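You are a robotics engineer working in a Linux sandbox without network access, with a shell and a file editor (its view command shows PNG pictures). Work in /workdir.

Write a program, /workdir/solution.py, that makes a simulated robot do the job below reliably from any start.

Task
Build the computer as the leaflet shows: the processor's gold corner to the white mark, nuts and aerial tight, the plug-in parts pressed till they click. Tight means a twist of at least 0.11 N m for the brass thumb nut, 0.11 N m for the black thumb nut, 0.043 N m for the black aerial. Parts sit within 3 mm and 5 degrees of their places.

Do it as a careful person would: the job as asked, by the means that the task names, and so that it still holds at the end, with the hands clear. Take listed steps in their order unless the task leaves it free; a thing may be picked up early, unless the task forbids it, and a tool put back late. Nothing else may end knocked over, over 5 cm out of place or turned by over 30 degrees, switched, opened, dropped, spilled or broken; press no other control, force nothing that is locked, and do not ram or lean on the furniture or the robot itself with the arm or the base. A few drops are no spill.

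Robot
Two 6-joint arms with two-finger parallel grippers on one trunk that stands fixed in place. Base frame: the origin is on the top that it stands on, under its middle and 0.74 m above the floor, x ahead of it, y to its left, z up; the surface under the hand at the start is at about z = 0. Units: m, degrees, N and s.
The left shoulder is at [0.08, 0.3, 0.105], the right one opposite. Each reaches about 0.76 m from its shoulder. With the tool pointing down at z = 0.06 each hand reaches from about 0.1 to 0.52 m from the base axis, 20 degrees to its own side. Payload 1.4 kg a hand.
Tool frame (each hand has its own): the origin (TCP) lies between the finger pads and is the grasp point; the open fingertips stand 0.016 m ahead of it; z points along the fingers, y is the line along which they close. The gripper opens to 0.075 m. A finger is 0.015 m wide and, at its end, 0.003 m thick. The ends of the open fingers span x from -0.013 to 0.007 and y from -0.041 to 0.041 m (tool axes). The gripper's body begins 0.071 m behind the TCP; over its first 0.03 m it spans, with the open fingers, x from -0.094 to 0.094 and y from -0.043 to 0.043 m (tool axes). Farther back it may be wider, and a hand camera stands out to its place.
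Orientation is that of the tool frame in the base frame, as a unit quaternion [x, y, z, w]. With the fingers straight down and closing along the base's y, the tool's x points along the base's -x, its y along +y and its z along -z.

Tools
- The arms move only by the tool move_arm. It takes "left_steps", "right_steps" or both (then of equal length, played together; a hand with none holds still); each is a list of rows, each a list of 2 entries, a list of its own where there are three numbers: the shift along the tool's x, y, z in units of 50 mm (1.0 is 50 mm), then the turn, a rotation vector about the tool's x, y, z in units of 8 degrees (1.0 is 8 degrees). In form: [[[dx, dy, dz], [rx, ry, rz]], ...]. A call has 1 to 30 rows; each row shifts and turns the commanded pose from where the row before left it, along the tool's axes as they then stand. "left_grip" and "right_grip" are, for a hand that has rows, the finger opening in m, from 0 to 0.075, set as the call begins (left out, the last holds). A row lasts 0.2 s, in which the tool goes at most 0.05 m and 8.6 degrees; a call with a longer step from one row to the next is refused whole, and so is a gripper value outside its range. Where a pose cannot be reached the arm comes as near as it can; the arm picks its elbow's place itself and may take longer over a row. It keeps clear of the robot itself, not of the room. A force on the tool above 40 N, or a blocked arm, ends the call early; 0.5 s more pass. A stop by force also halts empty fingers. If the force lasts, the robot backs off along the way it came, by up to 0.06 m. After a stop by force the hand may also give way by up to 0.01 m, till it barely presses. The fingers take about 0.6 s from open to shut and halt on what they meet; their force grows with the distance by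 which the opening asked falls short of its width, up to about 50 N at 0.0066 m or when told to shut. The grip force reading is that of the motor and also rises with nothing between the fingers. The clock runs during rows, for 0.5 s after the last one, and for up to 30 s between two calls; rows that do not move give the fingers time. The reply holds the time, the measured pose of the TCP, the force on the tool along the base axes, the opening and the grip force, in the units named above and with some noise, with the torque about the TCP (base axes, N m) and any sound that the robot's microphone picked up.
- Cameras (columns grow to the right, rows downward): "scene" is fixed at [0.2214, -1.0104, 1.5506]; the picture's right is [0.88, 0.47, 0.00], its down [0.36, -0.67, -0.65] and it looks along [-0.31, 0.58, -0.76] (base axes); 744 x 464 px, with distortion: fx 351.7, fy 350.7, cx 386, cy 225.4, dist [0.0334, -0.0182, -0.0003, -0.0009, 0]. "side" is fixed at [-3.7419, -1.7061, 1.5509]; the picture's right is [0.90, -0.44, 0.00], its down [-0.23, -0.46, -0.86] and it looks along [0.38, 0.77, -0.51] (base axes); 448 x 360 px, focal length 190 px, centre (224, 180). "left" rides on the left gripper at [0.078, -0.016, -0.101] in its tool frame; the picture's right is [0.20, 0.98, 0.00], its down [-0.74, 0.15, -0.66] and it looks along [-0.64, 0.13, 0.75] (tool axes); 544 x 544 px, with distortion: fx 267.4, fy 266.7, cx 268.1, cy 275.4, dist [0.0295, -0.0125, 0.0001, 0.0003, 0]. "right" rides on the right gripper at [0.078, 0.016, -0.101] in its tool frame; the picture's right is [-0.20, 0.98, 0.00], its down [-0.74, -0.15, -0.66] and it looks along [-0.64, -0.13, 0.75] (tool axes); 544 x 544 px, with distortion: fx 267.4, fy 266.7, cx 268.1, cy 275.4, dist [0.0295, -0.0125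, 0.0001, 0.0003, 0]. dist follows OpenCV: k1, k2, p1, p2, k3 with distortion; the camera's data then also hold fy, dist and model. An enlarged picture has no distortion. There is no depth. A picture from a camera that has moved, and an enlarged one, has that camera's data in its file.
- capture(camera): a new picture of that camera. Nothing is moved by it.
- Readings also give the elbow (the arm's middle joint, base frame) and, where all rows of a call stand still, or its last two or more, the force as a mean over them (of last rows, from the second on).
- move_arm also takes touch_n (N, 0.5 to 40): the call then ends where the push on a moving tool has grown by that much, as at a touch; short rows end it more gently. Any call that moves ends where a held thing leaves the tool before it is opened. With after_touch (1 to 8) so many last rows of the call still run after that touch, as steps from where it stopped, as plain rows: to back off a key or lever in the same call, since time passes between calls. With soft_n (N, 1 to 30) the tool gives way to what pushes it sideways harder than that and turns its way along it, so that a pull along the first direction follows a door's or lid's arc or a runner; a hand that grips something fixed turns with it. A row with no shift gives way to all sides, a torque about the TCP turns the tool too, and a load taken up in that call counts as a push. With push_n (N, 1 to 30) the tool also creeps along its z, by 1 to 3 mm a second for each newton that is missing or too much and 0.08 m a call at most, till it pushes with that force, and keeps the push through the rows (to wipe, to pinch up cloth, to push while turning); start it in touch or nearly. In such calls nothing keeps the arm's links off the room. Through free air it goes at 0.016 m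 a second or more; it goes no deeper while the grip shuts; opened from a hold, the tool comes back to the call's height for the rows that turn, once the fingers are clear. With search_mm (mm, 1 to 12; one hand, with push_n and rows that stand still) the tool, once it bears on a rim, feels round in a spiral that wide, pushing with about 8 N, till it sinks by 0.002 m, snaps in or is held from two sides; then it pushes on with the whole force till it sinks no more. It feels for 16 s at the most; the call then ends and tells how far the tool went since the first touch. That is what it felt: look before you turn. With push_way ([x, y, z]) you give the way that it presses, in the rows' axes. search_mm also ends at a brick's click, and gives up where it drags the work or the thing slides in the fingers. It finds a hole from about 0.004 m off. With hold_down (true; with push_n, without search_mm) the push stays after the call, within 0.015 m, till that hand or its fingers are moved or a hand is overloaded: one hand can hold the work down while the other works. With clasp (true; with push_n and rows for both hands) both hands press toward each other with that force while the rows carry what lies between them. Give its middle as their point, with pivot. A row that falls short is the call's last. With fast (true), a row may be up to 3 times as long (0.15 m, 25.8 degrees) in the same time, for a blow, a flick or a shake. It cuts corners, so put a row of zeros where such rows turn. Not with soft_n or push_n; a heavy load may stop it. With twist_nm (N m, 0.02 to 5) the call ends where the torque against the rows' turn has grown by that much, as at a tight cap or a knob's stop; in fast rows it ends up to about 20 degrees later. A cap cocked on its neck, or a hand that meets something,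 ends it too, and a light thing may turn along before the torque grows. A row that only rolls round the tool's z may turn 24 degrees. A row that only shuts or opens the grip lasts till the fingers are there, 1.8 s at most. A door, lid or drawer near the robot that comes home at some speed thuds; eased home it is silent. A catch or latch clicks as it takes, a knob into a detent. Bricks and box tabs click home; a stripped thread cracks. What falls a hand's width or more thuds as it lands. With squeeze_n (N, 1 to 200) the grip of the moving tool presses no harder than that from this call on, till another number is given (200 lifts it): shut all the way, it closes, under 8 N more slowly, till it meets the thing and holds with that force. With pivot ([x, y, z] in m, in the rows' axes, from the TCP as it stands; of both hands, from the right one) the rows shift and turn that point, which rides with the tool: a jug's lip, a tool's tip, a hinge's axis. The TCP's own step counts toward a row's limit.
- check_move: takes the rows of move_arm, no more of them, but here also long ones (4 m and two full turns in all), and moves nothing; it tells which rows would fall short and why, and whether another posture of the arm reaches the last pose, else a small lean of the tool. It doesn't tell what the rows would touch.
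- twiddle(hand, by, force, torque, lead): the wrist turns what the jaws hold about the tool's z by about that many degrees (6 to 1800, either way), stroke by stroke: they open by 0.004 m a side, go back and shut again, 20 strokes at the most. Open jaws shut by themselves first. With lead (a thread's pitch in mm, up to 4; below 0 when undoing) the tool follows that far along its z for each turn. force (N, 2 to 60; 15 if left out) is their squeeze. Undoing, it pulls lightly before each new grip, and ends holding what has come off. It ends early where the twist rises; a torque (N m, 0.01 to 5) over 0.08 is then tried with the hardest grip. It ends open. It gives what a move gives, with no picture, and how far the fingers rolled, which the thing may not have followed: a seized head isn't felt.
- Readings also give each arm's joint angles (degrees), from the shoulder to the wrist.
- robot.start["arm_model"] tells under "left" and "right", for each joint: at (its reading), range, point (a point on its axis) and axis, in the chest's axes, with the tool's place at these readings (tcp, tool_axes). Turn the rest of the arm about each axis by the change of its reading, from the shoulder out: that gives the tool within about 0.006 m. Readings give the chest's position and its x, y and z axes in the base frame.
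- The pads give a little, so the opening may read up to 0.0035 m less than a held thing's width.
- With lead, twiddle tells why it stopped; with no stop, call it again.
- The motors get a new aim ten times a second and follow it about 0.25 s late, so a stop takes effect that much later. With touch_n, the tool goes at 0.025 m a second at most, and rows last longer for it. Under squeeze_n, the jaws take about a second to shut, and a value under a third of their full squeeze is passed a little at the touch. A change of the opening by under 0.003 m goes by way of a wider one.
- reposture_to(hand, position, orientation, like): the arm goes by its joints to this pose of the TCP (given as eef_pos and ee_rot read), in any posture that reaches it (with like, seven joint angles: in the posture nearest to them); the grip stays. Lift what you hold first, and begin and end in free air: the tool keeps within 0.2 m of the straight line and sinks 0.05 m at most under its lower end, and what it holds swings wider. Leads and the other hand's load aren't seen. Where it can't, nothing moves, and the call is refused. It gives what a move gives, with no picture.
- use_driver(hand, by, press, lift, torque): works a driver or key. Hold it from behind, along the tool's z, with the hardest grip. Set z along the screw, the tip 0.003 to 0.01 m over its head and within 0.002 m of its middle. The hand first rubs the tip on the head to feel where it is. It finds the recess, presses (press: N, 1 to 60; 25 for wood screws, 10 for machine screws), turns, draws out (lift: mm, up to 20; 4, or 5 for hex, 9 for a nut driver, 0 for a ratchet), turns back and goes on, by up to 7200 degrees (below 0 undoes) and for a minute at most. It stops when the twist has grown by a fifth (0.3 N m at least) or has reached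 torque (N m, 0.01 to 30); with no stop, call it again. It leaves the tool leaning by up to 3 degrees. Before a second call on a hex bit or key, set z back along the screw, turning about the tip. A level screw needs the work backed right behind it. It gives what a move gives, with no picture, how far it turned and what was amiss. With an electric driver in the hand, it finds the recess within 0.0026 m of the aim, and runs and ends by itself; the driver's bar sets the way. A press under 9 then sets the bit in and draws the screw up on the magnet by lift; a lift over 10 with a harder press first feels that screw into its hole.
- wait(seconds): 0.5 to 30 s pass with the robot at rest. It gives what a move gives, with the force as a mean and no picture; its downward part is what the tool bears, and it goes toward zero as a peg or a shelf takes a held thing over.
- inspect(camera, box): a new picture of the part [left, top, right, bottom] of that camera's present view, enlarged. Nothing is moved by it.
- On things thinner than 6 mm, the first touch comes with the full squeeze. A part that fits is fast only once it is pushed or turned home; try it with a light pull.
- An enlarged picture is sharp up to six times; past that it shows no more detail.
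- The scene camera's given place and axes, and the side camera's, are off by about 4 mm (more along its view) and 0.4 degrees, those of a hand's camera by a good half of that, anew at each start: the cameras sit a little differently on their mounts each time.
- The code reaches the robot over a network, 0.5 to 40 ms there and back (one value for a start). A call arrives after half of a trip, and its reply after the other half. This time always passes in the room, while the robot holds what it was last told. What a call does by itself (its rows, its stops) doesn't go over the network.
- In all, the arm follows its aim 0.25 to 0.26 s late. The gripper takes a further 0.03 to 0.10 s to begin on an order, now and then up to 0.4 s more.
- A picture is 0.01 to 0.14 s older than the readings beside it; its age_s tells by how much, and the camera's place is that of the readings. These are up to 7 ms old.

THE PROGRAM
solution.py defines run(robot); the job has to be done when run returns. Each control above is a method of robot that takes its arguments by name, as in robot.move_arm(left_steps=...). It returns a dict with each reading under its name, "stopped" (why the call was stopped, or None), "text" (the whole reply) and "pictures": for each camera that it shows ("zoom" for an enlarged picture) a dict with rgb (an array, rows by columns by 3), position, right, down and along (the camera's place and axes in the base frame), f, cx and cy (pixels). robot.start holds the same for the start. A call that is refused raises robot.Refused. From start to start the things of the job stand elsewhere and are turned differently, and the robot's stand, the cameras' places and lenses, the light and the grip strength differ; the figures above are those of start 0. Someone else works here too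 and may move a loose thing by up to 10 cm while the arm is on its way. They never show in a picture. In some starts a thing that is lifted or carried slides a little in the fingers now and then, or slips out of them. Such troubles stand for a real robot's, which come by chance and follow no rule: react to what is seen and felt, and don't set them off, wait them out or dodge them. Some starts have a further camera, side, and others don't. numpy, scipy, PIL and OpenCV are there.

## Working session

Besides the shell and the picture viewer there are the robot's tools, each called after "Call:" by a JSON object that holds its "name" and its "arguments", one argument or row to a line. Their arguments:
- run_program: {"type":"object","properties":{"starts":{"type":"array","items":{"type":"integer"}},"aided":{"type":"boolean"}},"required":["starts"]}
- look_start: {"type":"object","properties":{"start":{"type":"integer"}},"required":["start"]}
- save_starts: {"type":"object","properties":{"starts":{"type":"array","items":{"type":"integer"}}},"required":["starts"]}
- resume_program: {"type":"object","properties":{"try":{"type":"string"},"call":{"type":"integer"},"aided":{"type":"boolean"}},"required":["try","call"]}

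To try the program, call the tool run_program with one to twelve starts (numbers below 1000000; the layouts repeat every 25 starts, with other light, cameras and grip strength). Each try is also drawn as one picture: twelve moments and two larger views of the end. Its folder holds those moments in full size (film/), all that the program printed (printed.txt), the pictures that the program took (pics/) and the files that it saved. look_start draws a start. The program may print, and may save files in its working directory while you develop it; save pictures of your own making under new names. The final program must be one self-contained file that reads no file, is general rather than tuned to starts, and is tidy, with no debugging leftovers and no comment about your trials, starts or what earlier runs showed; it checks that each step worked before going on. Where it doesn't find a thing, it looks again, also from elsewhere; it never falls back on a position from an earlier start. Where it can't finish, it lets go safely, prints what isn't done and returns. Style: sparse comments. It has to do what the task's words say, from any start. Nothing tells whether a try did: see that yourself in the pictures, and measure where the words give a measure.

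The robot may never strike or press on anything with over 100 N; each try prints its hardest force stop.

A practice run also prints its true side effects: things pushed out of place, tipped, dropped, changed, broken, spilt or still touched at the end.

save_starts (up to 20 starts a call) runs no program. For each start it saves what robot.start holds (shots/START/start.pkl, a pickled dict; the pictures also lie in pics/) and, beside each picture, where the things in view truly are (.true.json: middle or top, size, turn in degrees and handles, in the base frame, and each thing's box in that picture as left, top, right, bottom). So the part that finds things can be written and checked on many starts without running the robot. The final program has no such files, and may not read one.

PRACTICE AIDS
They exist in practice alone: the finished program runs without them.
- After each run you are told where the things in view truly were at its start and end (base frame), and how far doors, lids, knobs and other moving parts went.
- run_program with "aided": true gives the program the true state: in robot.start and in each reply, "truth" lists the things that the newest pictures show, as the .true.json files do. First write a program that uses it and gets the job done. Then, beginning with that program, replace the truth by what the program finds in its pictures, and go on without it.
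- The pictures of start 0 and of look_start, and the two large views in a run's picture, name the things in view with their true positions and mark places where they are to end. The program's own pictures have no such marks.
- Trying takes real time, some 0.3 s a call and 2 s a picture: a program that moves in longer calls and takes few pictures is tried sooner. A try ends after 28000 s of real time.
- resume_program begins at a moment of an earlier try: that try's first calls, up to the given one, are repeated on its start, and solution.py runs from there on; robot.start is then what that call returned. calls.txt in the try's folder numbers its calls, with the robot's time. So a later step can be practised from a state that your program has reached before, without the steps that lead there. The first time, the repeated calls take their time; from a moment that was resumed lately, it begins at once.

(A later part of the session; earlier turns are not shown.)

```bash
cd /workdir; cat src/g_scene2.py
```

```text
# ---------------------------------------------------------------- choosing grips

X, Y, Z = rot(UP * 90 * DEG), np.eye(3), rot([90 * DEG, 0, 0])
STEEP = -0.55
SLANTS = [quarter + angle for quarter in range(0, 360, 90) for angle in (0, 15, 30, 42, 48, 60, 75)]


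@dataclasses.dataclass
class Grip:
    tool: np.ndarray  # in the part's frame
    width: float
    opening: float
    spare: bool = False  # only good for moving the part about


@dataclasses.dataclass
class Spot:
    """Where a part is taken or left."""

    place: np.ndarray
    base: Thing = None
    cost: float = 0.0
    period: int = 360  # it may be turned by multiples of this
    final: bool = False


@dataclasses.dataclass
class Handling:
    """How a part is gripped and fitted, in millimetres and degrees."""

    width: float
    point: tuple  # between the fingertips, in the part's frame
    yaws: tuple
    leans: tuple
    rise: float  # how far above its seat it first meets the mouth
    room: float = 10.0  # how much wider the fingers open
    lift: float = 20.0  # frees it from where it stood
    tolerance: float = 1.8
    clicks: bool = False
    turns: float = 0.0  # of its thread
    squeeze: float = 200.0  # N with which it is tightened
    twist: float = 0.0  # N m to which it is tightened
    pinches: tuple = ()  # width, axis and point of each way to take it when it lies badly
    stowed: tuple = ()  # the turns about its y with which it fits into the stand

    @property
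    def opening(self):
        return min(self.width + self.room, 75)

    @property
    def inside(self):
        return max(self.rise - 3.5, 0.7)

    def grips(self):
        return [Grip(hand_pose(*self.point, yaw, lean), self.width, self.opening) for lean in self.leans for yaw in self.yaws]

    def spare_grips(self, shape):
        """Grips from all sides, none so deep that the fingertips stand out beyond the part."""
        grips = []
        for (width, axis, point), yaw, slant in itertools.product(self.pinches, (0, 180), SLANTS):
            tool = at(*point) @ pose(rotation=axis) @ hand_pose(0, 0, 0, yaw, slant)
            tips, way = apply(tool, FINGERTIP), np.abs(tool[:3, 2])
            beyond = np.where(tool[:3, 2] > 0, tips - shape.corners.max(0), shape.corners.min(0) - tips).max(0) + 0.3 * MM
            back = max(*(beyond[way > -STEEP] / way[way > -STEEP]), 0)
            grip = Grip(tool @ pose(-UP * back), width, min(width + 12, 75), True)
            if shape.distance(apply(grip.tool, hand_points(grip.opening * MM))) > 1.5 * MM:
                grips.append(grip)
        return grips


def cheapest_way(costs, starts):
    """The spot and grip of each pick and release on the way from one of the first spots to the last, or else to any other."""
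    stop = np.r_[np.full(starts, np.inf), np.full(len(costs) - starts - 1, 130), 0]
    onward = stop
    for _ in range(5):
        held = costs + onward[:, None]
        lying = costs + held.min(0)
        onward = np.minimum(stop, lying.min(1))
    steps, spot = [], onward[:starts].argmin()
    while onward[spot] < stop[spot]:
        grip = lying[spot].argmin()
        steps += [(spot, grip), (spot := starts + held[starts:, grip].argmin(), grip)]
    return steps


def stances(shape):
    """The ways in which a shape stands on the table, and what their wobble costs."""
    found = []
    for turn, yaw in itertools.product(QUARTER_TURNS, (0, 30, 60)):
        place = shape.grounded(pose(rotation=turn) @ pose(-shape.centre))
        corners = apply(place, shape.corners)
        wobble = corners[:, 2].max() / np.ptp(corners[corners[:, 2] < 1.5 * MM, :2], axis=0).min()
        if not any(shape.coincides(at(yaw=yaw) @ place, other.place) for other in found):
            found.append(Spot(at(yaw=yaw) @ place, cost=wobble / 2 if wobble < 12 else 70))
    return found


class Planner(Scene):
    """Finds the easiest way to get a part into the grip in which it is fitted."""

    def awkwardness(self, arm, part, grip, place, lift):
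        """How little room the joints and the hand have with the part at a place, and at some height above it."""
        tool, points = place @ grip.tool, hand_points(grip.opening * MM)
        if tool[2, 2] > STEEP or abs(tool[2, 1]) > 0.6:
            return np.inf
        hand = apply(tool, points)
        if (hand[:, 2] + points[:, 2] / 20).min() < min(part.shape.lowest(place), 0):
            return np.inf
        low = arm.solve(tool)
        high = None if low is None else arm.solve(raised(tool, lift), low)
        if high is None:
            return np.inf
        hand = np.vstack([hand, hand + UP * lift * MM])
        room, own_room = clearance(hand, arm.surroundings(part, self.fixture)), clearance(hand, [self.fixture])
        cramped = (30 - own_room) / 8 + max(170 - arm.radius(apply(tool, -0.15 * UP)), 0) / 40
        leaning = 4 * (1 + tool[2, 2]) + 8 * abs(tool[2, 1]) + 10 * ((hand[:, 0] - 0.7 * hand[:, 2]).max() > LEAFLET)
        return 6 / (0.1 + min(map(arm.chain.margin, (low, high)))) + 6 / (0.3 + max(room, 0)) - 15 * min(room, 0) + cramped + leaning

    def rests(self, arm, part, handling):
        """Where a part may be put down on its way: on the freest spots of the table, or in the stand."""
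        def crowding(centre):
            rings = [np.c_[ring(part.shape.radius + gap * MM, 60), np.full(60, gap / 3 * MM)] for gap in (0, 20, 50, 90)]
            return sum(1 / (1 + max(clearance(centre[:3, 3] + points, arm.surroundings(part)), 0)) / 3 ** k for k, points in enumerate(rings))

        grid = [arm.polar(radius, bearing, 0) for radius in (220, 250, 190, 160) for bearing in sorted(range(-70, 71, 10), key=abs)]
        centres = []
        for centre in sorted((at(*tool[:2, 3] / MM, 0, yaw_of(tool)) for tool in grid), key=crowding):
            if len(centres) < 3 and all(np.linalg.norm((centre - other)[:2, 3]) > 50 * MM for other in centres):
                centres.append(centre)
        poses = stances(part.shape)
        rests = [Spot(centre @ stance.place, None, stance.cost + cost, part.shape.period)
                 for centre in centres for cost in [3 + 50 * crowding(centre)] for stance in poses]
        for angle in handling.stowed:
            turn = pose(rotation=rot([0, angle * DEG, 0]))
            rests.append(Spot(self.stand.place @ self.homes[part] @ turn @ pose(-part.shape.foot(turn)), self.stand, 6, part.shape.period))
        return rests

    def peril(self, arm, tool):
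        """The cost of how near the arm comes to the robot's own body on its way to a pose."""
        for spare, cost in ((10, 0), (4, 3), (0, 8)):
            nearer = at(*unit(arm.chain.points[0, :2] - tool[:2, 3]) * spare) @ tool
            low, high = arm.solve(nearer), arm.eased(raised(nearer, 45))
            if low is not None and high is not None and arm.allows([*arm.climb(arm.joints, 180), *arm.climb(high, 180)[::-1], low]):
                return cost
        return np.inf

    def appraise(self, arm, part, grip, spot, lift):
        """Yields ever more exact costs of a grip at a spot, each with the best of the places there that look the same."""
        twins = [spot.place @ at(yaw=yaw) for yaw in range(0, 360, spot.period)]
        costs = [spot.cost + self.awkwardness(arm, part, grip, twin, lift) for twin in twins]
        place = twins[np.argmin(costs)]
        yield min(costs), place
        yield min(costs) + (0 if spot.final else self.peril(arm, place @ grip.tool)), place

    def plan(self, arm, part, handling, goal):
        """The grip, start and end of the first move on the easiest way to the goal; only promising moves are appraised."""
        shape = part.shape
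        grips = handling.grips() + handling.spare_grips(shape)
        starts = [Spot(part.place @ at(yaw=yaw)) for yaw in range(0, 360, shape.period)]
        spots = [*starts, *self.rests(arm, part, handling), Spot(goal, period=shape.period, final=True)]
        ways = np.array([start.place[:3, :3] @ grip.tool[:3, 2] for grip in grips for start in starts]) @ part.place[:3, :3]
        steep = np.array([(ways @ spot.place[2, :3]).reshape(len(grips), -1).min(1) < STEEP for spot in spots])
        spare = np.array([grip.spare for grip in grips])
        costs = np.where(steep, np.add.outer([spot.cost for spot in spots], 2.5 * spare), np.inf)
        costs[-1, spare] = np.inf
        stages, appraisals, places = np.zeros(costs.shape, int), {}, {}
        while steps := cheapest_way(costs, len(starts)):
            step = min(steps, key=lambda step: stages[step])
            spot, grip = spots[step[0]], grips[step[1]]
            if stages[step] == 2:
                note("choose", part.name, np.array([costs[s] for s in steps]).round(1), tp(grip.tool @ pose(PINCH) @ inv(pose(rotation=DOWN))), (arm.solve(places[step] @ grip.tool) / DEG).round(), *([tp(places[steps[1]])] if len(steps) > 2 else []), int((stages > 0).sum()), int((stages > 1).sum()))
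                return grip, places[step], dataclasses.replace(spots[steps[1][0]], place=places[steps[1]])
            lift = handling.rise + 9 if spot.final else handling.lift + 6
            costs[step], places[step] = next(appraisals.setdefault(step, self.appraise(arm, part, grip, spot, lift)))
            stages[step] += 1
        raise Trouble(f"there is no way to grip the {part.name}")
```

```bash
cd /workdir; cat src/h_work.py
```

```text
# ---------------------------------------------------------------- picking and placing

class Work(Planner):
    """Moving parts about."""

    def __init__(self, robot):
        super().__init__(robot)
        self.grasp = self.origin = None

    def spot(self, arm, part):
        """Looks at a part from above its grip; returns it, or what it stands on, if that is missing."""
        views = [arm.look(apply(part.place, part.shape.points))]
        if part.base is None:
            centre = pose(apply(part.place, part.shape.centre))
            fit = self.fit(views, part, about(centre, part.place, spread(8, 8, 1.2, 0.1, 0.1, 4)), 12)
            fit.merit *= colour_share(views[0], part.shape, fit.place) > 0.4
        else:
            views.insert(0, arm.look())
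            if not self.align(arm, views, part.base) and part.base is self.stand:
                return self.stand
            stocked = part.base is self.stand
            fit = self.fit(views, part, spread(0.5, 0.5, 0.05, 0.05, 0.05, 0.5) if stocked else spread(3, 3, 2, 1, 1, 3), 3 if stocked else 8)
        note("spot", part.name, fit.share, fit.merit, tw(twist_between(part.place, fit.place)))
        if fit.merit < 0.36:
            return part
        part.put(fit.place, part.base)
        return None

    def grab(self, arm, part, handling, grip):
        """Lifts a part; returns what is missing instead, if anything is."""
        top = (apply(part.place, part.shape.points)[:, 2].max() - apply(part.place @ grip.tool, PINCH)[2]) / MM + 8
        arm.travel(raised(part.place @ grip.tool, max(40, top + 15)), grip=grip.opening)
        missing = self.spot(arm, part)
        if missing:
            return missing
        tool = part.place @ grip.tool
        stages = [raised(tool @ at(y=-height * tool[2, 1]), height) for height in (top + 7, *np.linspace(top + 3, 2, int(top / 12) + 2))]
        stages = [stage for stage in stages if arm.solve(raised(stage, 3)) is not None]
        if not stages:
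            raise Trouble(f"the {part.name} is out of reach")
        way = arm.climb(arm.solve(raised(stages[0], 3)), arm.place[2, 3] / MM - 5, straight=True)
        arm.send([joints + arm.trim for joints in way[::-1]], pace=12, rest=0)
        for stage in stages:
            arm.settle(stage, PINCH, [0])
        if arm.arrive(raised(tool, -0.7 * grip.spare), PINCH, 0.9 if grip.spare else handling.tolerance) > 3 + 2 * grip.spare:
            raise Trouble(f"something is in the way at the {part.name}")
        arm.grip(0, squeeze_n=200)
        slide = twist_between(tool, arm.place)
        note("shut", arm.opening / MM, tw(slide))
        if not -4 < arm.opening / MM - grip.width < 2:
            raise Trouble(f"the fingers missed the {part.name}")
        if part in self.supports:
            self.things.append(Thing("support", self.supports.pop(part), local=part.place))
        self.origin = Spot(part.place if part.base else inv(arm.shift) @ part.place, part.base)
        part.base, part.local = arm, inv(nudged(grip.tool, slide * [1, 0, 1, 0, 1, 0]))
        self.grasp = part.local
        arm.trim += arm.sag(arm.joints) + arm.strain(arm.joints, 2 * DRAG, PINCH)
        arm.settle(tool, part.local[:3, 3], np.array([0.25, 1]) * handling.lift)
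        return None

    def lay(self, arm, part, handling, spot):
        """Sets the held part down, or feels it into its well of the stand."""
        if spot.base is self.stand:
            stowing = dataclasses.replace(handling, rise=handling.lift - 8, clicks=False)
            tool, point = next(self.offers(arm, part, stowing, spot.base, spot.place))
        else:
            arm.travel(raised(spot.place @ inv(part.local), handling.lift + 8))
            self.sight(arm, part, spot.base)
            tool, point = spot.place @ inv(part.local), apply(part.local, part.shape.foot(spot.place))
            arm.settle(tool, point, handling.lift + np.array([2, 0, -2]))
        arm.settle(tool, point, np.arange(arm.above(tool, point) - 4, -10, -3), free=False)
        part.put(spot.place, spot.base)
        self.withdraw(arm, arm.opening / MM + 12)

    def pick(self, arm, part, handling, goal):
        """Picks a part up, wherever it has got to and however it lies; returns the goal as it suits the grip."""
        (self.right if arm is self.left else self.left).park()
        missing = (part.base or part) if part.place is None else None
        for _ in range(8):
            if missing:
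                (self.find_stand if missing is self.stand else self.find)(arm, missing)
            grip, start, end = self.plan(arm, part, handling, goal)
            part.put(start, part.base)
            missing = self.grab(arm, part, handling, grip)
            if not missing and end.final:
                return end.place
            if not missing:
                self.lay(arm, part, handling, end)
                if start[2, 2] < 0.99 and not self.examine(arm, part, [part.place]):
                    missing = part
        raise Trouble(f"the {part.name} could not be picked up")

    def align(self, arm, views, base):
        """Corrects the hand's pose by where the first of the views shows base; tells whether it does."""
        fits = [self.fit(views[:1], base, about(arm.place, base.place, spread(*doubt)), reach, arm.shift @ base.place)
                for doubt, reach in (((3, 3, 2, 0.3, 0.3, 1), 7), ((8, 8, 2, 0.3, 0.3, 1), 18))]
        fit = fits[int(fits[1].merit > fits[0].merit + 0.03)]
        before = arm.place
        if fit.merit > 0.47:
            arm.shift = base.place @ inv(fit.place) @ arm.shift
            arm.refresh()
            for view in views:
                view.camera = arm.place @ arm.mount
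        note("base", fits[0].merit, fits[1].merit, tw(twist_between(before, arm.place)))
        return fit.merit > 0.47

    def sight(self, arm, part, base):
        """Finds out where the hand is above base, and how it holds the part, which may have slid in the fingers."""
        views = [arm.look()]
        outline = views[0].outline(part.shape, part.place)[0]
        if len(outline) and part is not self.board:
            views.append(arm.look(apply(part.place, outline)))
        if base:
            self.align(arm, views, base)
        pinch, expected = arm.place @ pose(PINCH), arm.place @ self.grasp
        depth = np.r_[unit(PINCH - arm.mount[:3, 3]), 0, 0, 0] / (0.12 * MM)
        held = self.fit(views, part, about(pinch, part.place, spread(1, 0.3, 1, 0.1, 0.1, 0.3) + np.outer(depth, depth)), 4, expected)
        slid = self.fit(views, part, about(pinch, part.place, spread(5, 0.3, 5, 0.3, 6, 0.3)), 12, expected)
        change = twist_between(held.place, slid.place)
        plain = np.linalg.norm(change[:3]) > 3 * MM or np.linalg.norm(change[3:]) > 4 * DEG
        note("held", held.merit, tw(twist_between(inv(part.local), inv(held.place) @ arm.place)), slid.merit, tw(twist_between(inv(part.local), inv(slid.place) @ arm.place)))
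        if slid.merit > held.merit + (0.2 if plain else 0.35):
            note("SLID")
            held, self.grasp = slid, inv(arm.place) @ slid.place
        part.put(held.place, arm)

    def enter(self, arm, tool, point, handling):
        """Lowers a held part onto the mouth of its seat and slides it about there; tells whether it went in."""
        arm.settle(tool, point, handling.rise + np.array([4.5, 3.5, 2.5]))
        arm.settle(tool, point, handling.rise + np.array([1.5, 0.5, -0.5, -2, -4]), free=False)
        firm = 7 if handling.clicks else 2.5
        wiggle = [(at(), 2.5)] * 3 + [(at(*offset), 2.5) for offset in ring(1.3, 7)] + [(at(), firm), (at(), 1.5 * firm)]
        wiggle += [(at(*offset, 0, (-0.7, 0.7)[k % 2]), firm) for k, offset in enumerate(ring(2.2, 10))] + [(at(), 2 * firm)]
        for offset, force in wiggle:
            if arm.above(tool, point) < handling.inside or "snap" in arm.heard:
                return True
            aim = pose(apply(tool, point)) @ offset @ pose(-apply(tool, point)) @ tool
            arm.press(aim, point, force)
            arm.steer(aim, point, free=False)
        return arm.above(tool, point) < handling.inside + 1.2

    def offers(self, arm, part, handling, base, goal):
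        """Yields each time that the held part has entered its seat; lifts it out again for the next time."""
        rise, foot, arm.heard = handling.rise, part.shape.foot(goal), ""
        arm.travel(raised(goal @ inv(part.local), rise + 16))
        self.sight(arm, part, base)
        for offset in [(0, 0)] * 2 + ring(1.2, 5):
            arm.settle(goal @ inv(part.local), apply(part.local, foot), rise + np.array([9, 6]))
            self.sight(arm, part, base)
            tool, point, trim = at(*offset) @ goal @ inv(part.local), apply(part.local, foot), arm.trim.copy()
            truth(self, part)
            if self.enter(arm, tool, point, handling):
                yield pose((apply(arm.place, point) - apply(tool, point)) * [1, 1, 0]) @ tool, point
            note("MISSED", offset)
            arm.trim = trim
            arm.go(raised(tool, arm.above(tool, point)), raised(tool, rise + 12), pace=4, rest=0)
        raise Trouble(f"the {part.name} does not go in")

    def withdraw(self, arm, opening):
        arm.send([arm.joints], pace=8, rest=0)
        arm.grip(opening, squeeze_n=200)
        arm.trim = arm.strain(arm.joints, DRAG, PINCH)
        arm.send([joints + arm.trim for joints in arm.climb(arm.joints, arm.place[2, 3] / MM + 40, straight=True)[1:]], pace=10)

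    def sits(self, arm, part, goal, tilt=0.2):
        """Looks at a part that the hand has left; tells whether it is in its place."""
        views = [arm.look(), arm.look(apply(part.place, part.shape.points))]
        self.align(arm, views, part.base)
        fit = self.fit(views, part, spread(1.5, 1.5, 0.7, tilt, tilt, 1), 4, goal)
        part.put(fit.place, part.base)
        miss = twist_between(goal, part.place)
        note("check", part.name, fit.merit, tw(miss))
        truth(self, part)
        return fit.merit > 0.3 and np.linalg.norm(miss[:3]) < 3 * MM and np.linalg.norm(miss[3:]) < 3 * DEG

    def mount(self, arm, part, handling, base, seat):
        """Fits a part into its seat on base."""
        goal = self.pick(arm, part, handling, base.place @ seat)
        for tool, point in self.offers(arm, part, handling, base, goal):
            arm.settle(tool, point, np.r_[np.arange(arm.above(tool, point) - 4, 0, -4), -1], free=False)
            for force in (4, 4, 7, 10, 13, 16, 19) if handling.clicks else (4, 4, 7):
                height = arm.press(tool, point, force)
                if "snap" in arm.heard:
                    break
            arm.press(tool, point, 0)
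            if "snap" in arm.heard if handling.clicks else height < min(handling.rise - 0.5, 3):
                break
        part.put(part.place, base)
        self.withdraw(arm, handling.opening)
        if handling.clicks:
            note("sits", self.sits(arm, part, goal))
            part.put(goal, base)
        elif not self.sits(arm, part, goal, 1.0):
            raise Trouble(f"the {part.name} does not sit right")

    def let_go(self, arm, part, handling):
        """Frees the hand after trouble: what it holds goes back where it came from, or else straight down."""
        if part.base is arm:
            with contextlib.suppress(Trouble):
                return self.lay(arm, part, handling, self.origin)
        if part.base is arm:
            with contextlib.suppress(Trouble):
                arm.settle(arm.place, part.local[:3, 3], -np.arange(4, arm.place[2, 3] / MM, 4), free=False)
        with contextlib.suppress(Trouble):
            if part.base is arm:
                part.put(part.place)
            self.withdraw(arm, max(handling.opening, arm.opening / MM))
```

```bash
cd /workdir; cat src/g_scene.py src/j_job.py
```

```text
# ---------------------------------------------------------------- finding things

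TABLE = np.array([[0.03, -0.62], [0.58, 0.62]])
LEAFLET = 0.52
SCAN = ((260, 25, 200), (160, 45, 145), (160, -15, 145), (160, -70, 145), (260, -5, 200), (260, -45, 200))
LEVEL = spread(20, 20, 1.5, 0.3, 0.3, 10)


class Scene:
    """What stands where."""

    def __init__(self, robot):
        self.frame = Thing("frame", frame_shape(), 8)
        self.stand = Thing("parts stand", stand_shape())
        self.board = Thing("main board", board_shape(), 23.6, 2.5)
        self.processor = Thing("processor", processor_shape(), 16)
        self.sink = Thing("heat sink", sink_shape(), weight=1.0)
        self.fan = Thing("fan", fan_shape())
        self.supply = Thing("power supply", supply_shape(), weight=3.5)
        self.brass = [Thing("brass nut", nut_shape(GOLD)) for _ in range(2)]
        self.black = [Thing("black nut", nut_shape(BLACK)) for _ in range(2)]
        self.memory = [Thing("memory stick", memory_shape(), base=self.stand, local=at(0, y, 8)) for y in (66, 30)]
        self.disks = [Thing("disk", disk_shape(), weight=1.0, base=self.stand, local=at(x, -38, 8)) for x in (24, 66)]
        self.card = Thing("network card", card_shape(), base=self.stand, local=at(-16, -38, 8) @ pose(rotation=rot([0, -3 * DEG, 0])))
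        self.stick = Thing("boot stick", stick_shape(), base=self.stand, local=at(-64, -12, 8))
        self.aerial = Thing("aerial", aerial_shape(), base=self.stand, local=at(-64, -62, 8))
        self.fixture = Thing("robot", fixture_shape(), local=np.eye(4))
        self.things = [self.frame, self.stand, self.board, self.processor, self.sink, self.fan, self.supply, *self.brass,
                       *self.black, *self.memory, *self.disks, self.card, self.stick, self.aerial, self.fixture]
        self.homes = {thing: thing.local for thing in self.things if thing.base is self.stand}
        self.supports = {self.board: rest_shape(), self.processor: block_shape()}
        self.left, self.right = (Arm(robot, side, self.things) for side in ("left", "right"))

    def around(self, thing):
        return [other for other in self.things if other is not thing and other.place is not None
                and np.linalg.norm(other.place[:3, 3] - thing.place[:3, 3]) < 0.25]

    def fit(self, views, thing, prior, reach, anchor=None):
        return fit_edges(views, thing.shape, thing.place, prior, reach, self.around(thing), anchor)

    def detail(self, view, thing):
        return view.detail(thing.shape, thing.place, [other for other in self.around(thing) if other.base is not thing])

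    def search(self, views, thing, area=TABLE, prior=LEVEL, count=12):
        """The best fit of a thing that stands anywhere in the area, if there is a good one."""
        before, best = (thing.base, thing.local), None
        taken = [other for other in self.things if other is not thing and other.base is None and other.place is not None
                 and other.shape.paint]
        places, grain = candidates(views, thing.shape, thing.height * MM, area, count, taken)
        for place in places:
            thing.put(place)
            for view in sorted(views, key=lambda view: -self.detail(view, thing))[:2]:
                thing.put(place)
                fit = self.fit([view], thing, prior, 4 * grain)
                thing.put(fit.place)
                fit.view = view
                if (fit.merit > (best.merit if best else 0.38) and self.detail(view, thing) > 0.35
                        and colour_share(view, thing.shape, fit.place) > 0.45):
                    best = fit
        thing.base, thing.local = before
        return best

    def find_frame(self, arm, view):
        """Finds the frame in a view whose tilt is not yet known."""
        camera = view.camera
        for tilt in sorted(np.mgrid[-6:7:3, -6:7:3].reshape(2, -1).T, key=np.linalg.norm):
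            view.camera = pose(camera[:3, 3], rot(np.r_[tilt, 0] * DEG) @ camera[:3, :3])
            fit = self.search([view], self.frame, prior=spread(30, 30, 15, 3, 3, 10), count=3)
            if fit and fit.share > 0.75:
                arm.learn(view, self.frame, fit)
                return True
        return False

    def calibrate(self, arm):
        """Looks round the table, and at the frame from several sides; returns the views of the table."""
        arm.travel(arm.polar(260, 0, 200))
        arm.calibrate_mount()
        views = self.scan(arm)
        if not self.find_frame(arm, views[-1]):
            arm.travel(arm.polar(220, -40 * arm.outward, 210))
            if not self.find_frame(arm, arm.look()):
                raise Trouble("the frame is not to be seen")
        for x, y, twist, lean in ((-40, -40, 0, 25), (-40, -30, 70, 0), (-40, -30, -70, 0), (-60, 10, 20, 5)):
            self.frame.put(arm.calibration.marks[self.frame.name][0])
            point = apply(self.frame.place, np.array([x, y + 30 * arm.outward, 0]) * MM)
            arm.travel(arm.viewpoint(point, 240, arm.bearing(point) + twist, lean))
            view = arm.look()
            fit = self.fit([view], self.frame, spread(10, 10, 5, 2, 2, 3), 15)
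            if fit.share > 0.7:
                arm.learn(view, self.frame, fit)
        arm.park()
        return views

    def scan(self, arm, turn=0):
        views = []
        for radius, bearing, height in SCAN:
            arm.travel(arm.polar(radius, (bearing + turn) * arm.outward, height), grip=75)
            views.append(arm.look())
        return views

    def survey(self):
        views = self.calibrate(self.left) + self.calibrate(self.right)
        self.left.calibration.agree(self.frame.name, self.frame.place)
        for thing in (self.board, self.stand, self.supply, self.sink, self.fan, self.processor, *self.brass, *self.black):
            for view in views:
                view.camera = view.arm.calibration.tool(view.joints) @ view.arm.mount
            large = thing in (self.board, self.stand)
            fit = self.search(views, thing, prior=spread(20, 20, 5, 1, 1, 10) if large else LEVEL)
            if fit:
                thing.put(fit.place)
                if large:
                    fit.view.arm.learn(fit.view, thing, fit)
                    thing.put(fit.view.arm.calibration.marks[thing.name][0])
            note("found", thing.name, fit and fit.merit, fit and tp(thing.place))
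        for nuts in (self.brass, self.black):
            nuts.sort(key=lambda nut: 0 if nut.place is None else -self.right.radius(nut.place[:3, 3]))

    def refine(self, views, thing, place):
        """Fits a thing to each view by itself, as no camera's pose is exact, and merges the fits."""
        lever = thing.shape.radius / MM * DEG
        thing.put(place)
        for reach in (2.5 + 4 * lever, 2.5, 2):
            prior = about(pose(thing.shape.centre), np.eye(4), spread(*[reach] * 3, *[reach / lever] * 3))
            fits = [self.fit([view], thing, prior, reach) for view in views]
            weights = [np.linalg.inv(np.linalg.inv(fit.info + prior) + np.linalg.inv(prior) / 8) for fit in fits]
            pull = sum(weight @ twist_between(thing.place, fit.place) for weight, fit in zip(weights, fits))
            thing.put(nudged(thing.place, np.linalg.solve(sum(weights), pull)))
        fits = [self.fit([view], thing, spread(1, 1, 1, 0.4, 0.4, 0.4), 2) for view in views]
        count = sum(fit.count for fit in fits)
        coloured = np.mean([colour_share(view, thing.shape, fit.place) for view, fit in zip(views, fits)]) > 0.4
        return Fit(thing.place, count=count, merit=coloured * sum(fit.merit * fit.count for fit in fits) / (count + 10))

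    def identify(self, views, thing, places):
        """The fits of a thing at the places and of their look-alikes, the best first."""
        fits = []
        for place, turn in itertools.product(places, thing.shape.lookalikes()):
            if not any(thing.shape.coincides(place @ turn, fit.place) for fit in fits):
                fits.append(self.refine(views, thing, place @ turn))
        return sorted(fits, key=lambda fit: (0.25 - fit.merit) * fit.count)

    def circle(self, arm, point, distance, points=None):
        """Views of a point from several sides, enlarged round the points if any are given."""
        aim, views = arm.polar(np.clip(arm.radius(point), 150, 430), arm.bearing(point), point[2] / MM)[:3, 3], []
        for twist, lean in ((70, 5), (0, 25), (0, 0), (-70, 5)):
            with contextlib.suppress(Trouble):
                arm.travel(arm.viewpoint(aim, distance, arm.bearing(aim) + twist, lean), grip=75)
                views.append(arm.look(points))
        if not views:
            raise Trouble(f"the {arm.side} arm cannot look there")
        return views

    def examine(self, arm, thing, places):
        """Looks closely at the places, which lie together; tells whether the thing is there, and takes in how it lies."""
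        shape, before = thing.shape, (thing.place, thing.base)
        views = self.circle(arm, apply(places[0], shape.centre), 215 + shape.radius / MM, apply(places[0], shape.points))
        fit = self.identify(views, thing, places)[0]
        note("examine", thing.name, fit.merit, fit.count, tp(fit.place))
        if fit.merit < 0.45:
            thing.put(*before)
        elif before[1] and shape.coincides(before[0], fit.place):
            thing.put(*before)
        else:
            thing.put(shape.rested(fit.place))
        return fit.merit >= 0.45

    def find(self, arm, thing):
        """Looks for a part that is not where it was: first nearby, then all over the arm's side of the table."""
        last = (arm if thing.place is None else thing).place[:3, 3] * [1, 1, 0]
        grid = [arm.polar(radius, bearing, 0)[:3, 3] for radius, step in ((170, 45), (330, 25)) for bearing in range(-2 * step, 3 * step, step)]
        for point in [last] + sorted(grid, key=lambda point: np.linalg.norm(point - last)):
            thing.put(None)
            views = self.circle(arm, point, 270)
            fits = self.identify(views, thing, Hunt(views, thing.shape, arm.surroundings(self.fixture)).poses(point, 6))
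            for _ in range(2):
                note("find", thing.name, *([fits[0].merit, fits[0].count, tp(fits[0].place)] if fits else []))
                thing.put(None)
                near = [fit for fit in fits if np.linalg.norm(apply(fit.place - fits[0].place, thing.shape.centre)) < thing.shape.radius]
                if near and near[0].merit > 0.4 and self.examine(arm, thing, [fit.place for fit in near[:4]]):
                    return
                fits = [fit for fit in fits if fit not in near]
        raise Trouble(f"the {thing.name} is not to be seen")

    def find_stand(self, arm, stand):
        for turn in (0, 12, -12):
            fit = self.search(self.scan(arm, turn), stand)
            if fit:
                stand.put(fit.place)
                return
        raise Trouble(f"the {stand.name} is not to be seen")


# ---------------------------------------------------------------- the job

BOARD = Handling(23.7, (72, 8, 14), (-90,), (0,), rise=14, pinches=[(23.7, X, (72, 8, 14))])
NUT = Handling(21, (0, 0, 14.5), (0,), (8, 14, 20, 26, 32), rise=12.7, room=9, turns=6, twist=0.3, pinches=[(21, Y, (0, 0, 12))])
PROCESSOR = Handling(38, (0, 0, 7.7), (0, 180), (0, 4), rise=2.5, tolerance=0.8, pinches=[(38, X, (0, 0, 2)), (38, Y, (0, 0, 2))])
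SINK = Handling(56, (0, 0, 23), (0,), (-8, 0, 8, 16), rise=17, room=14, pinches=[(56, Y, (0, 0, 22)), (56, X, (0, 16, 12))])
SUPPLY = Handling(54.5, (0, 0, 34), (0, 180), (-8, 0, 8, 16), rise=9.5, room=14,
                  pinches=[(54.5, Y, (0, 0, 22)), (54.5, Y, (0, 0, 34)), (44.5, Z, (0, 0, 22))])
FAN = Handling(55.7, (0, 0, 10.5), (0,), (0, 8), rise=7.5, clicks=True, pinches=[(55.7, Y, (0, 0, 7.5))])
MEMORY = Handling(6.2, (0, 0, 29), (0,), (8, 16, 24), rise=6, lift=26, clicks=True, stowed=(0, 90, -90),
                  pinches=[(6.2, Y, (0, 0, 24)), (6.2, Y, (40, 0, 24)), (33.6, Z, (0, 0, 16.8)), (33.6, Z, (40, 0, 16.8))])
DISK = Handling(70, (0, 0, 70), (0,), (20, 27, 34), rise=22.3, lift=24, clicks=True, stowed=(0,),
                pinches=[(70, Y, (0, 0, z)) for z in (30, 50, 70)] + [(9.6, X, (0, y, z)) for y in (-20, 20) for z in (50, 80)])
CARD = Handling(9.7, (-4.05, 0, 50), (90,), (10, 16, 22, 28), rise=9.15, lift=18, clicks=True, stowed=(0,),
                pinches=[(9.7, X, (-4.05, -6, 46)), (14.5, X, (-6.45, 36, 45)), (62, Z, (0, 0, 31))])
STICK = Handling(17, (0, 0, 42), (0,), (30, 36, 42), rise=9.3, lift=16, clicks=True, stowed=(0,),
                 pinches=[(17.5, Y, (0, 0, 28)), (17.5, Y, (0, 0, 40)), (7.75, X, (0, 0, 38))])
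AERIAL = Handling(9.4, (0, 0, 72), (0,), (26, 32, 38, 44), rise=11, lift=16, turns=3, squeeze=30, twist=0.09,
                  pinches=[(9.4, Y, (0, 0, 72)), (11, Y, (0, 0, 45))])


class Job(Screwing):
    def steps(self):
        """The leaflet's steps: a name, the arm, the part, its handling, what it goes onto and its seats there."""
        left, right, frame, board, brass, black = self.left, self.right, self.frame, self.board, self.brass, self.black
        return [
            ("main board", left, board, BOARD, frame, at(0, 55, 11.6)),
            ("brass nut A", right, brass[0], NUT, board, at(-77, 77)),
            ("brass nut B", right, brass[1], NUT, board, at(77, -77)),
            ("processor", left, self.processor, PROCESSOR, board, at(0, 28, 5.3)),
            ("heat sink", left, self.sink, SINK, board, at(0, 28, 9.3)),
            # The first nut is left slack till the second is on, so that the heat sink is drawn down level.
            ("far black nut", right, black[0], NUT, board, at(43, 28, 41.3), 240),
            ("near black nut", right, black[1], NUT, board, at(-43, 28, 41.3)),
            ("tightening the far black nut", right, black[0], NUT, board, at(43, 28, 41.3)),
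            ("power supply", right, self.supply, SUPPLY, frame, at(42, -98, 1)),
            ("fan", left, self.fan, FAN, board, at(0, 28, 41.3)),
            ("first memory stick", right, self.memory[0], MEMORY, board, at(4, -30)),
            ("second memory stick", right, self.memory[1], MEMORY, board, at(4, -55)),
            ("first disk", right, self.disks[0], DISK, frame, at(-42, -98, 1)),
            ("second disk", right, self.disks[1], DISK, frame, at(-80, -98, 1)),
            ("network card", right, self.card, CARD, board, at(-76, 8)),
            ("boot stick", right, self.stick, STICK, board, at(72, 30, 23.5)),
            ("aerial", right, self.aerial, AERIAL, board, at(72, -2, 28)),
        ]

    def perform(self, arm, part, handling, *where):
        for last in (False, False, True):
            try:
                return (self.screw if handling.turns else self.mount)(arm, part, handling, *where)
            except Trouble as trouble:
                note("RETRY", str(trouble))
                self.let_go(arm, part, handling)
                if last:
                    raise
                print(f"Trying again, as {trouble}.")

    def park(self):
        for arm in (self.left, self.right):
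            with contextlib.suppress(Trouble):
                arm.park()


def run(robot):
    job = Job(robot)
    undone = [name for name, *_ in job.steps()]
    try:
        job.survey()
        for name, *step in job.steps():
            note("=====", name, _TIME[0])
            job.perform(*step)
            undone.remove(name)
    except (Trouble, robot.Refused) as trouble:
        print(f"Stopped, as {trouble}. Not done: {', '.join(undone)}.")
    else:
        print("The computer is built.")
    job.park()
```

```bash
cd /workdir; cat src/i_screw.py src/e_chain.py
```

```text
# ---------------------------------------------------------------- screwing

PITCH = 0.7
LIGHT_SQUEEZE = 14


class Stud:
    """A hand that turns a round part on an upright stud, stroke by stroke, between two yaws."""

    def __init__(self, arm, handling, seat, grip, yaws):
        self.arm, self.handling, self.seat, self.grip = arm, handling, seat, grip
        self.first, self.last = yaws[0], yaws[-1]
        self.height = 1.5
        self.trims = {}

    def tool(self, yaw):
        return self.seat @ at(z=self.height, yaw=yaw) @ self.grip

    def yaw(self):
        middle = (self.first + self.last) / 2
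        return middle + wrap(yaw_of(inv(self.seat) @ self.arm.place @ inv(self.grip)) - middle)

    def swing(self, yaw, squeeze):
        """Shuts the fingers with a force, or with 0 opens them, and turns to a yaw; returns how far clockwise that was."""
        arm, start = self.arm, self.yaw()
        stations = [arm.command]
        for between in np.linspace(start, yaw, int(abs(start - yaw) / 18) + 2)[1:]:
            joints = arm.solve(self.tool(between), stations[-1])
            if joints is None:
                raise Trouble(f"the {arm.side} arm cannot turn that far")
            stations.append(joints + arm.trim)
        arm.send(stations, rest=1, grip=0 if squeeze else self.handling.opening, squeeze_n=squeeze or 200, fast=True)
        return start - self.yaw()

    def stroke(self, yaw, squeeze):
        """A swing with the trim that suits its direction, which is learnt while the fingers are open."""
        arm, clockwise = self.arm, yaw < self.yaw()
        arm.trim = self.trims.get(clockwise, arm.trim)
        turned = self.swing(yaw, squeeze)
        note("  stroke", turned, (apply(arm.place, PINCH) - apply(self.tool(yaw), PINCH)) / MM, arm.opening / MM, arm.force, arm.torque @ arm.place[:3, 2])
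        if not squeeze and abs(self.yaw() - yaw) < 4 and np.abs(arm.steer(self.tool(yaw), PINCH)).max() > 2:
            arm.arrive(self.tool(yaw), PINCH, 2)
        self.trims[clockwise] = arm.trim
        return turned

    def effort(self):
        arm = self.arm
        by_lag = 0.87 * STIFFNESS[5] * (arm.command - arm.joints)[5]
        return (by_lag - arm.torque @ arm.place[:3, 2]) / 2 / -self.grip[2, 2]

    def tighten(self):
        """Tries the part with a hard grip, in small steps while it resists; tells whether it is tight."""
        idle, twists = [], []
        for yaw in self.first - np.array([3, 5]):
            self.swing(yaw, 0)
            idle.append(self.effort())
        for yaw in np.arange(self.first - 9, self.last, -4):
            self.swing(yaw, self.handling.squeeze)
            twists.append(self.effort() - np.mean(idle))
            if len(twists) > 3 and (min(twists[-3:]) > self.handling.twist or np.mean(twists[-3:]) < 0.06):
                break
        note("tighten", np.array(idle), np.array(twists), self.arm.opening / MM)
        if self.arm.opening / MM < self.handling.width / 2:
            raise Trouble("there is nothing on the stud")
        return min(twists[-3:]) > self.handling.twist

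    def run_down(self, left):
        """Turns a part home, some degrees away, with a grip that slips before the thread is strained; tells whether it got tight."""
        turned, trial = 0, left + 90
        while turned < left + 7 * 360:
            height = 1.5 + PITCH * max(left - turned - 540, 0) / 360
            self.height = height - 2 * (turned < left / 6)
            turned += max(self.stroke(self.last, LIGHT_SQUEEZE), 20)
            self.height = height
            self.stroke(self.first, 0)
            if turned > trial:
                self.watch(round(turned))
                if self.tighten():
                    return True
                trial = turned + 180
        return False

    def slacken(self, angle):
        count = int(angle / (self.first - self.last)) + 1
        for _ in range(count):
            self.stroke(self.last, 0)
            self.stroke(self.last + angle / count, 200)


class Screwing(Work):
    def arc(self, arm, part, handling, grip, seat):
        """The longest run of yaws through which the hand can turn the part on its seat, clockwise."""
        def reaches(yaw, height):
            joints = arm.solve(seat @ at(z=height, yaw=yaw) @ grip)
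            return joints is not None and arm.chain.margin(joints) > 2.5

        points, things, runs = hand_points(handling.opening * MM), arm.surroundings(part), [[]]
        for yaw in arm.bearing(seat[:3, 3]) - yaw_of(seat) + np.arange(110, -111, -10):
            if reaches(yaw, 8) and clearance(apply(seat @ at(z=2, yaw=yaw) @ grip, points), things) > 3:
                runs[-1].append(yaw)
            else:
                runs.append([])
        yaws = max(runs, key=len)
        return yaws if len(yaws) > 3 and reaches(yaws[len(yaws) // 3], handling.rise + 9) else []

    def stud(self, arm, part, handling, seat):
        """Chooses the hand's lean for a stud; returns it with the stud and the yaw at which to come down."""
        arcs = {lean: self.arc(arm, part, handling, hand_pose(*handling.point, 0, lean), seat) for lean in handling.leans}
        note("arcs", [(round(a[0]), round(a[-1])) if a else None for a in arcs.values()])
        lean = max(arcs, key=lambda lean: arcs[lean] and len(arcs[lean]) + 30 * np.cos(lean * DEG) or 0)
        if not arcs[lean]:
            raise Trouble(f"there is no room to turn the {part.name}")
        return lean, Stud(arm, handling, seat, hand_pose(*handling.point, 0, lean), arcs[lean]), arcs[lean][len(arcs[lean]) // 3]

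    def screw(self, arm, part, handling, base, seat, slack=0):
        """Sets a part on its stud, unless it is there already, tightens it and turns it back by slack."""
        seat = base.place @ seat
        lean, stud, yaw = self.stud(arm, part, handling, seat)
        stud.watch = lambda tag="": (arm.look(apply(seat, part.shape.points)), truth(self, part, tag))
        if part.base is base:
            tool = stud.tool(yaw)
            arm.travel(raised(tool, 45), grip=handling.opening)
            self.align(arm, [arm.look()], base)
            arm.settle(tool, PINCH, [height for height in (24, 19, 12, 6, 2, 0) if arm.solve(raised(tool, height + 3)) is not None])
            left = 0
        else:
            self.pick(arm, part, dataclasses.replace(handling, leans=(lean,)), seat)
            for tool, point in self.offers(arm, part, handling, base, seat @ at(yaw=yaw)):
                arm.settle(tool, point, np.r_[np.arange(arm.above(tool, point) - 3, 0, -3), 0], free=False)
                if arm.press(tool, point, 2.5) < handling.rise - 5:
                    break
            part.put(seat, base)
            left = 360 * handling.turns
            stud.watch()
        if not stud.run_down(left):
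            raise Trouble(f"the {part.name} does not get tight")
        if slack:
            stud.watch("tight")
            stud.slacken(slack)
        self.withdraw(arm, handling.opening)
        if not self.sits(arm, part, seat):
            note("DOUBT")
            print(f"The {part.name} is tight, but may not be all the way down.")


# ---------------------------------------------------------------- kinematics

MOVING_JOINTS = [0, 1, 3, 4, 5, 6]
STIFFNESS = np.array([80.0, 80.0, 80.0, 10.0, 10.0, 10.0])


class Chain:
    """One arm's joints, as the robot describes them."""

    def __init__(self, model, chest):
        self.home = np.array(model["at"])[MOVING_JOINTS] * DEG
        self.limits = np.array(model["range"])[MOVING_JOINTS] * DEG
        self.points = np.array(model["point"])[MOVING_JOINTS] + chest
        self.axes = unit(np.array(model["axis"])[MOVING_JOINTS])
        self.tool = pose(np.array(model["tcp"]) + chest, Rotation.from_matrix(np.array(model["tool_axes"]).T).as_matrix())

    def links(self, joints):
        """The tool's pose, and each joint's axis and point."""
        moved, axes, points = np.eye(4), [], []
        for axis, point, angle in zip(self.axes, self.points, joints - self.home):
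            axes.append(moved[:3, :3] @ axis)
            points.append(apply(moved, point))
            turn = rot(axis * angle)
            moved = moved @ pose(point - turn @ point, turn)
        return moved @ self.tool, np.array(axes), np.array(points)

    def forward(self, joints):
        return self.links(joints)[0]

    def jacobian(self, joints):
        tool, axes, points = self.links(joints)
        return np.vstack([np.cross(axes, tool[:3, 3] - points).T, axes.T])

    def inverse(self, target, seed=None):
        joints = self.home.copy() if seed is None else seed.copy()
        for _ in range(30):
            tool, axes, points = self.links(joints)
            error = np.r_[target[:3, 3] - tool[:3, 3], cv2.Rodrigues(target[:3, :3] @ tool[:3, :3].T)[0].ravel()]
            if np.abs(error).max() < 2e-5:
                return wrap(joints, 2 * np.pi)
            jacobian = np.vstack([np.cross(axes, tool[:3, 3] - points).T, axes.T])
            step = jacobian.T @ np.linalg.solve(jacobian @ jacobian.T + 1e-6 * np.eye(6), error)
            joints = joints + step * min(1, 0.3 / np.abs(step).max())
        return None

    def margin(self, joints):
        """Degrees to the nearest joint limit or to a stretched elbow."""
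        return min((joints - self.limits[:, 0]).min(), (self.limits[:, 1] - joints).min(), (joints[2] - 26 * DEG) / 2) / DEG


class Calibration:
    """Learns from sights of still things how the true tool pose differs from the motors' readings."""

    DOUBT = np.r_[np.array([0.5, 0.5, 0.5, 1.8, 1.8, 1.8, 0.3, 0.3, 0.1, 0.2, 0.2]) * DEG, np.full(3, 1.5 * MM)]
    SAG = np.r_[np.array([0, 0.4, 0.3, -0.6, 0, 0, 0, -1.0, 0, 0, 0]) * DEG, np.zeros(3)]
    PLAY = np.linalg.inv(spread(0.5, 0.5, 0.5, 0.17, 0.17, 0.17))

    def __init__(self, chain):
        self.chain = chain
        self.errors = self.SAG.copy()
        self.origin = np.eye(4)
        self.base = self.base_for(self.errors)
        self.marks = {}
        self.sights = []

    def base_for(self, errors):
        tilt = rot(errors[6:9])
        at_home = self.chain.forward(self.chain.home + errors[:6])[:3, 3]
        return self.origin @ pose(self.chain.tool[:3, 3] - tilt @ at_home + errors[11:], tilt)

    def flange(self):
        return pose(rotation=rot([*self.errors[9:11], 0]))

    def tool(self, joints):
        return self.base @ self.chain.forward(joints + self.errors[:6]) @ self.flange()

    def joints(self, tool, seed=None):
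        found = self.chain.inverse(inv(self.base) @ tool @ inv(self.flange()), seed)
        return None if found is None else found - self.errors[:6]

    def add(self, name, place, prior, joints, seen, info):
        """Takes in that the thing near place was seen at this pose in the tool frame."""
        self.marks.setdefault(name, [place, place, prior])
        self.sights.append((name, joints, seen, np.linalg.inv(info + spread(20, 20, 20, 5, 5, 5))))
        for _ in range(2):
            self.improve()

    def agree(self, name, place):
        """Takes over the other arm's idea of where a thing stands."""
        self.origin = place @ inv(self.marks[name][0]) @ self.origin
        self.marks[name][:2] = place, place
        self.base = self.base_for(self.errors)

    def improve(self):
        count, names = len(self.errors), list(self.marks)
        normal, pull = np.zeros((count + 6 * len(names),) * 2), np.zeros(count + 6 * len(names))
        normal[:count, :count] = np.diag(self.DOUBT ** -2)
        pull[:count] = (self.SAG - self.errors) / self.DOUBT ** 2
        spans = {name: slice(count + 6 * k, count + 6 * k + 6) for k, name in enumerate(names)}
        for name, (place, anchor, prior) in self.marks.items():
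            normal[spans[name], spans[name]] = prior
            pull[spans[name]] = prior @ twist_between(place, anchor)
        at_home = self.chain.jacobian(self.chain.home)[:3]
        for name, joints, seen, doubt in self.sights:
            place, tool = self.marks[name][0], self.tool(joints)
            measured = place @ inv(seen)
            miss = np.r_[measured[:3, 3] - tool[:3, 3], rotvec(measured[:3, :3] @ tool[:3, :3].T)]
            carried = np.block([[place[:3, :3], np.cross(place[:3, :3].T, tool[:3, 3] - place[:3, 3]).T],
                                [np.zeros((3, 3)), place[:3, :3]]])
            slope = np.zeros((6, len(pull)))
            slope[:, :6] = self.chain.jacobian(joints)
            slope[:3, :6] -= at_home
            slope[:, 6:9] = np.vstack([np.cross(np.eye(3), tool[:3, 3] - self.chain.tool[:3, 3]).T, np.eye(3)])
            slope[3:, 9:11] = tool[:3, :2]
            slope[:3, 11:count] = np.eye(3)
            slope[:, spans[name]] = -carried
            weight = np.linalg.inv(carried @ doubt @ carried.T + self.PLAY)
            weight /= 1 + miss @ weight @ miss / 100
            normal += slope.T @ weight @ slope
            pull += slope.T @ weight @ miss
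        step = np.linalg.solve(normal, pull)
        self.errors = self.errors + step[:count]
        self.base = self.base_for(self.errors)
        for name, mark in self.marks.items():
            mark[0] = nudged(mark[0], step[spans[name]])
```

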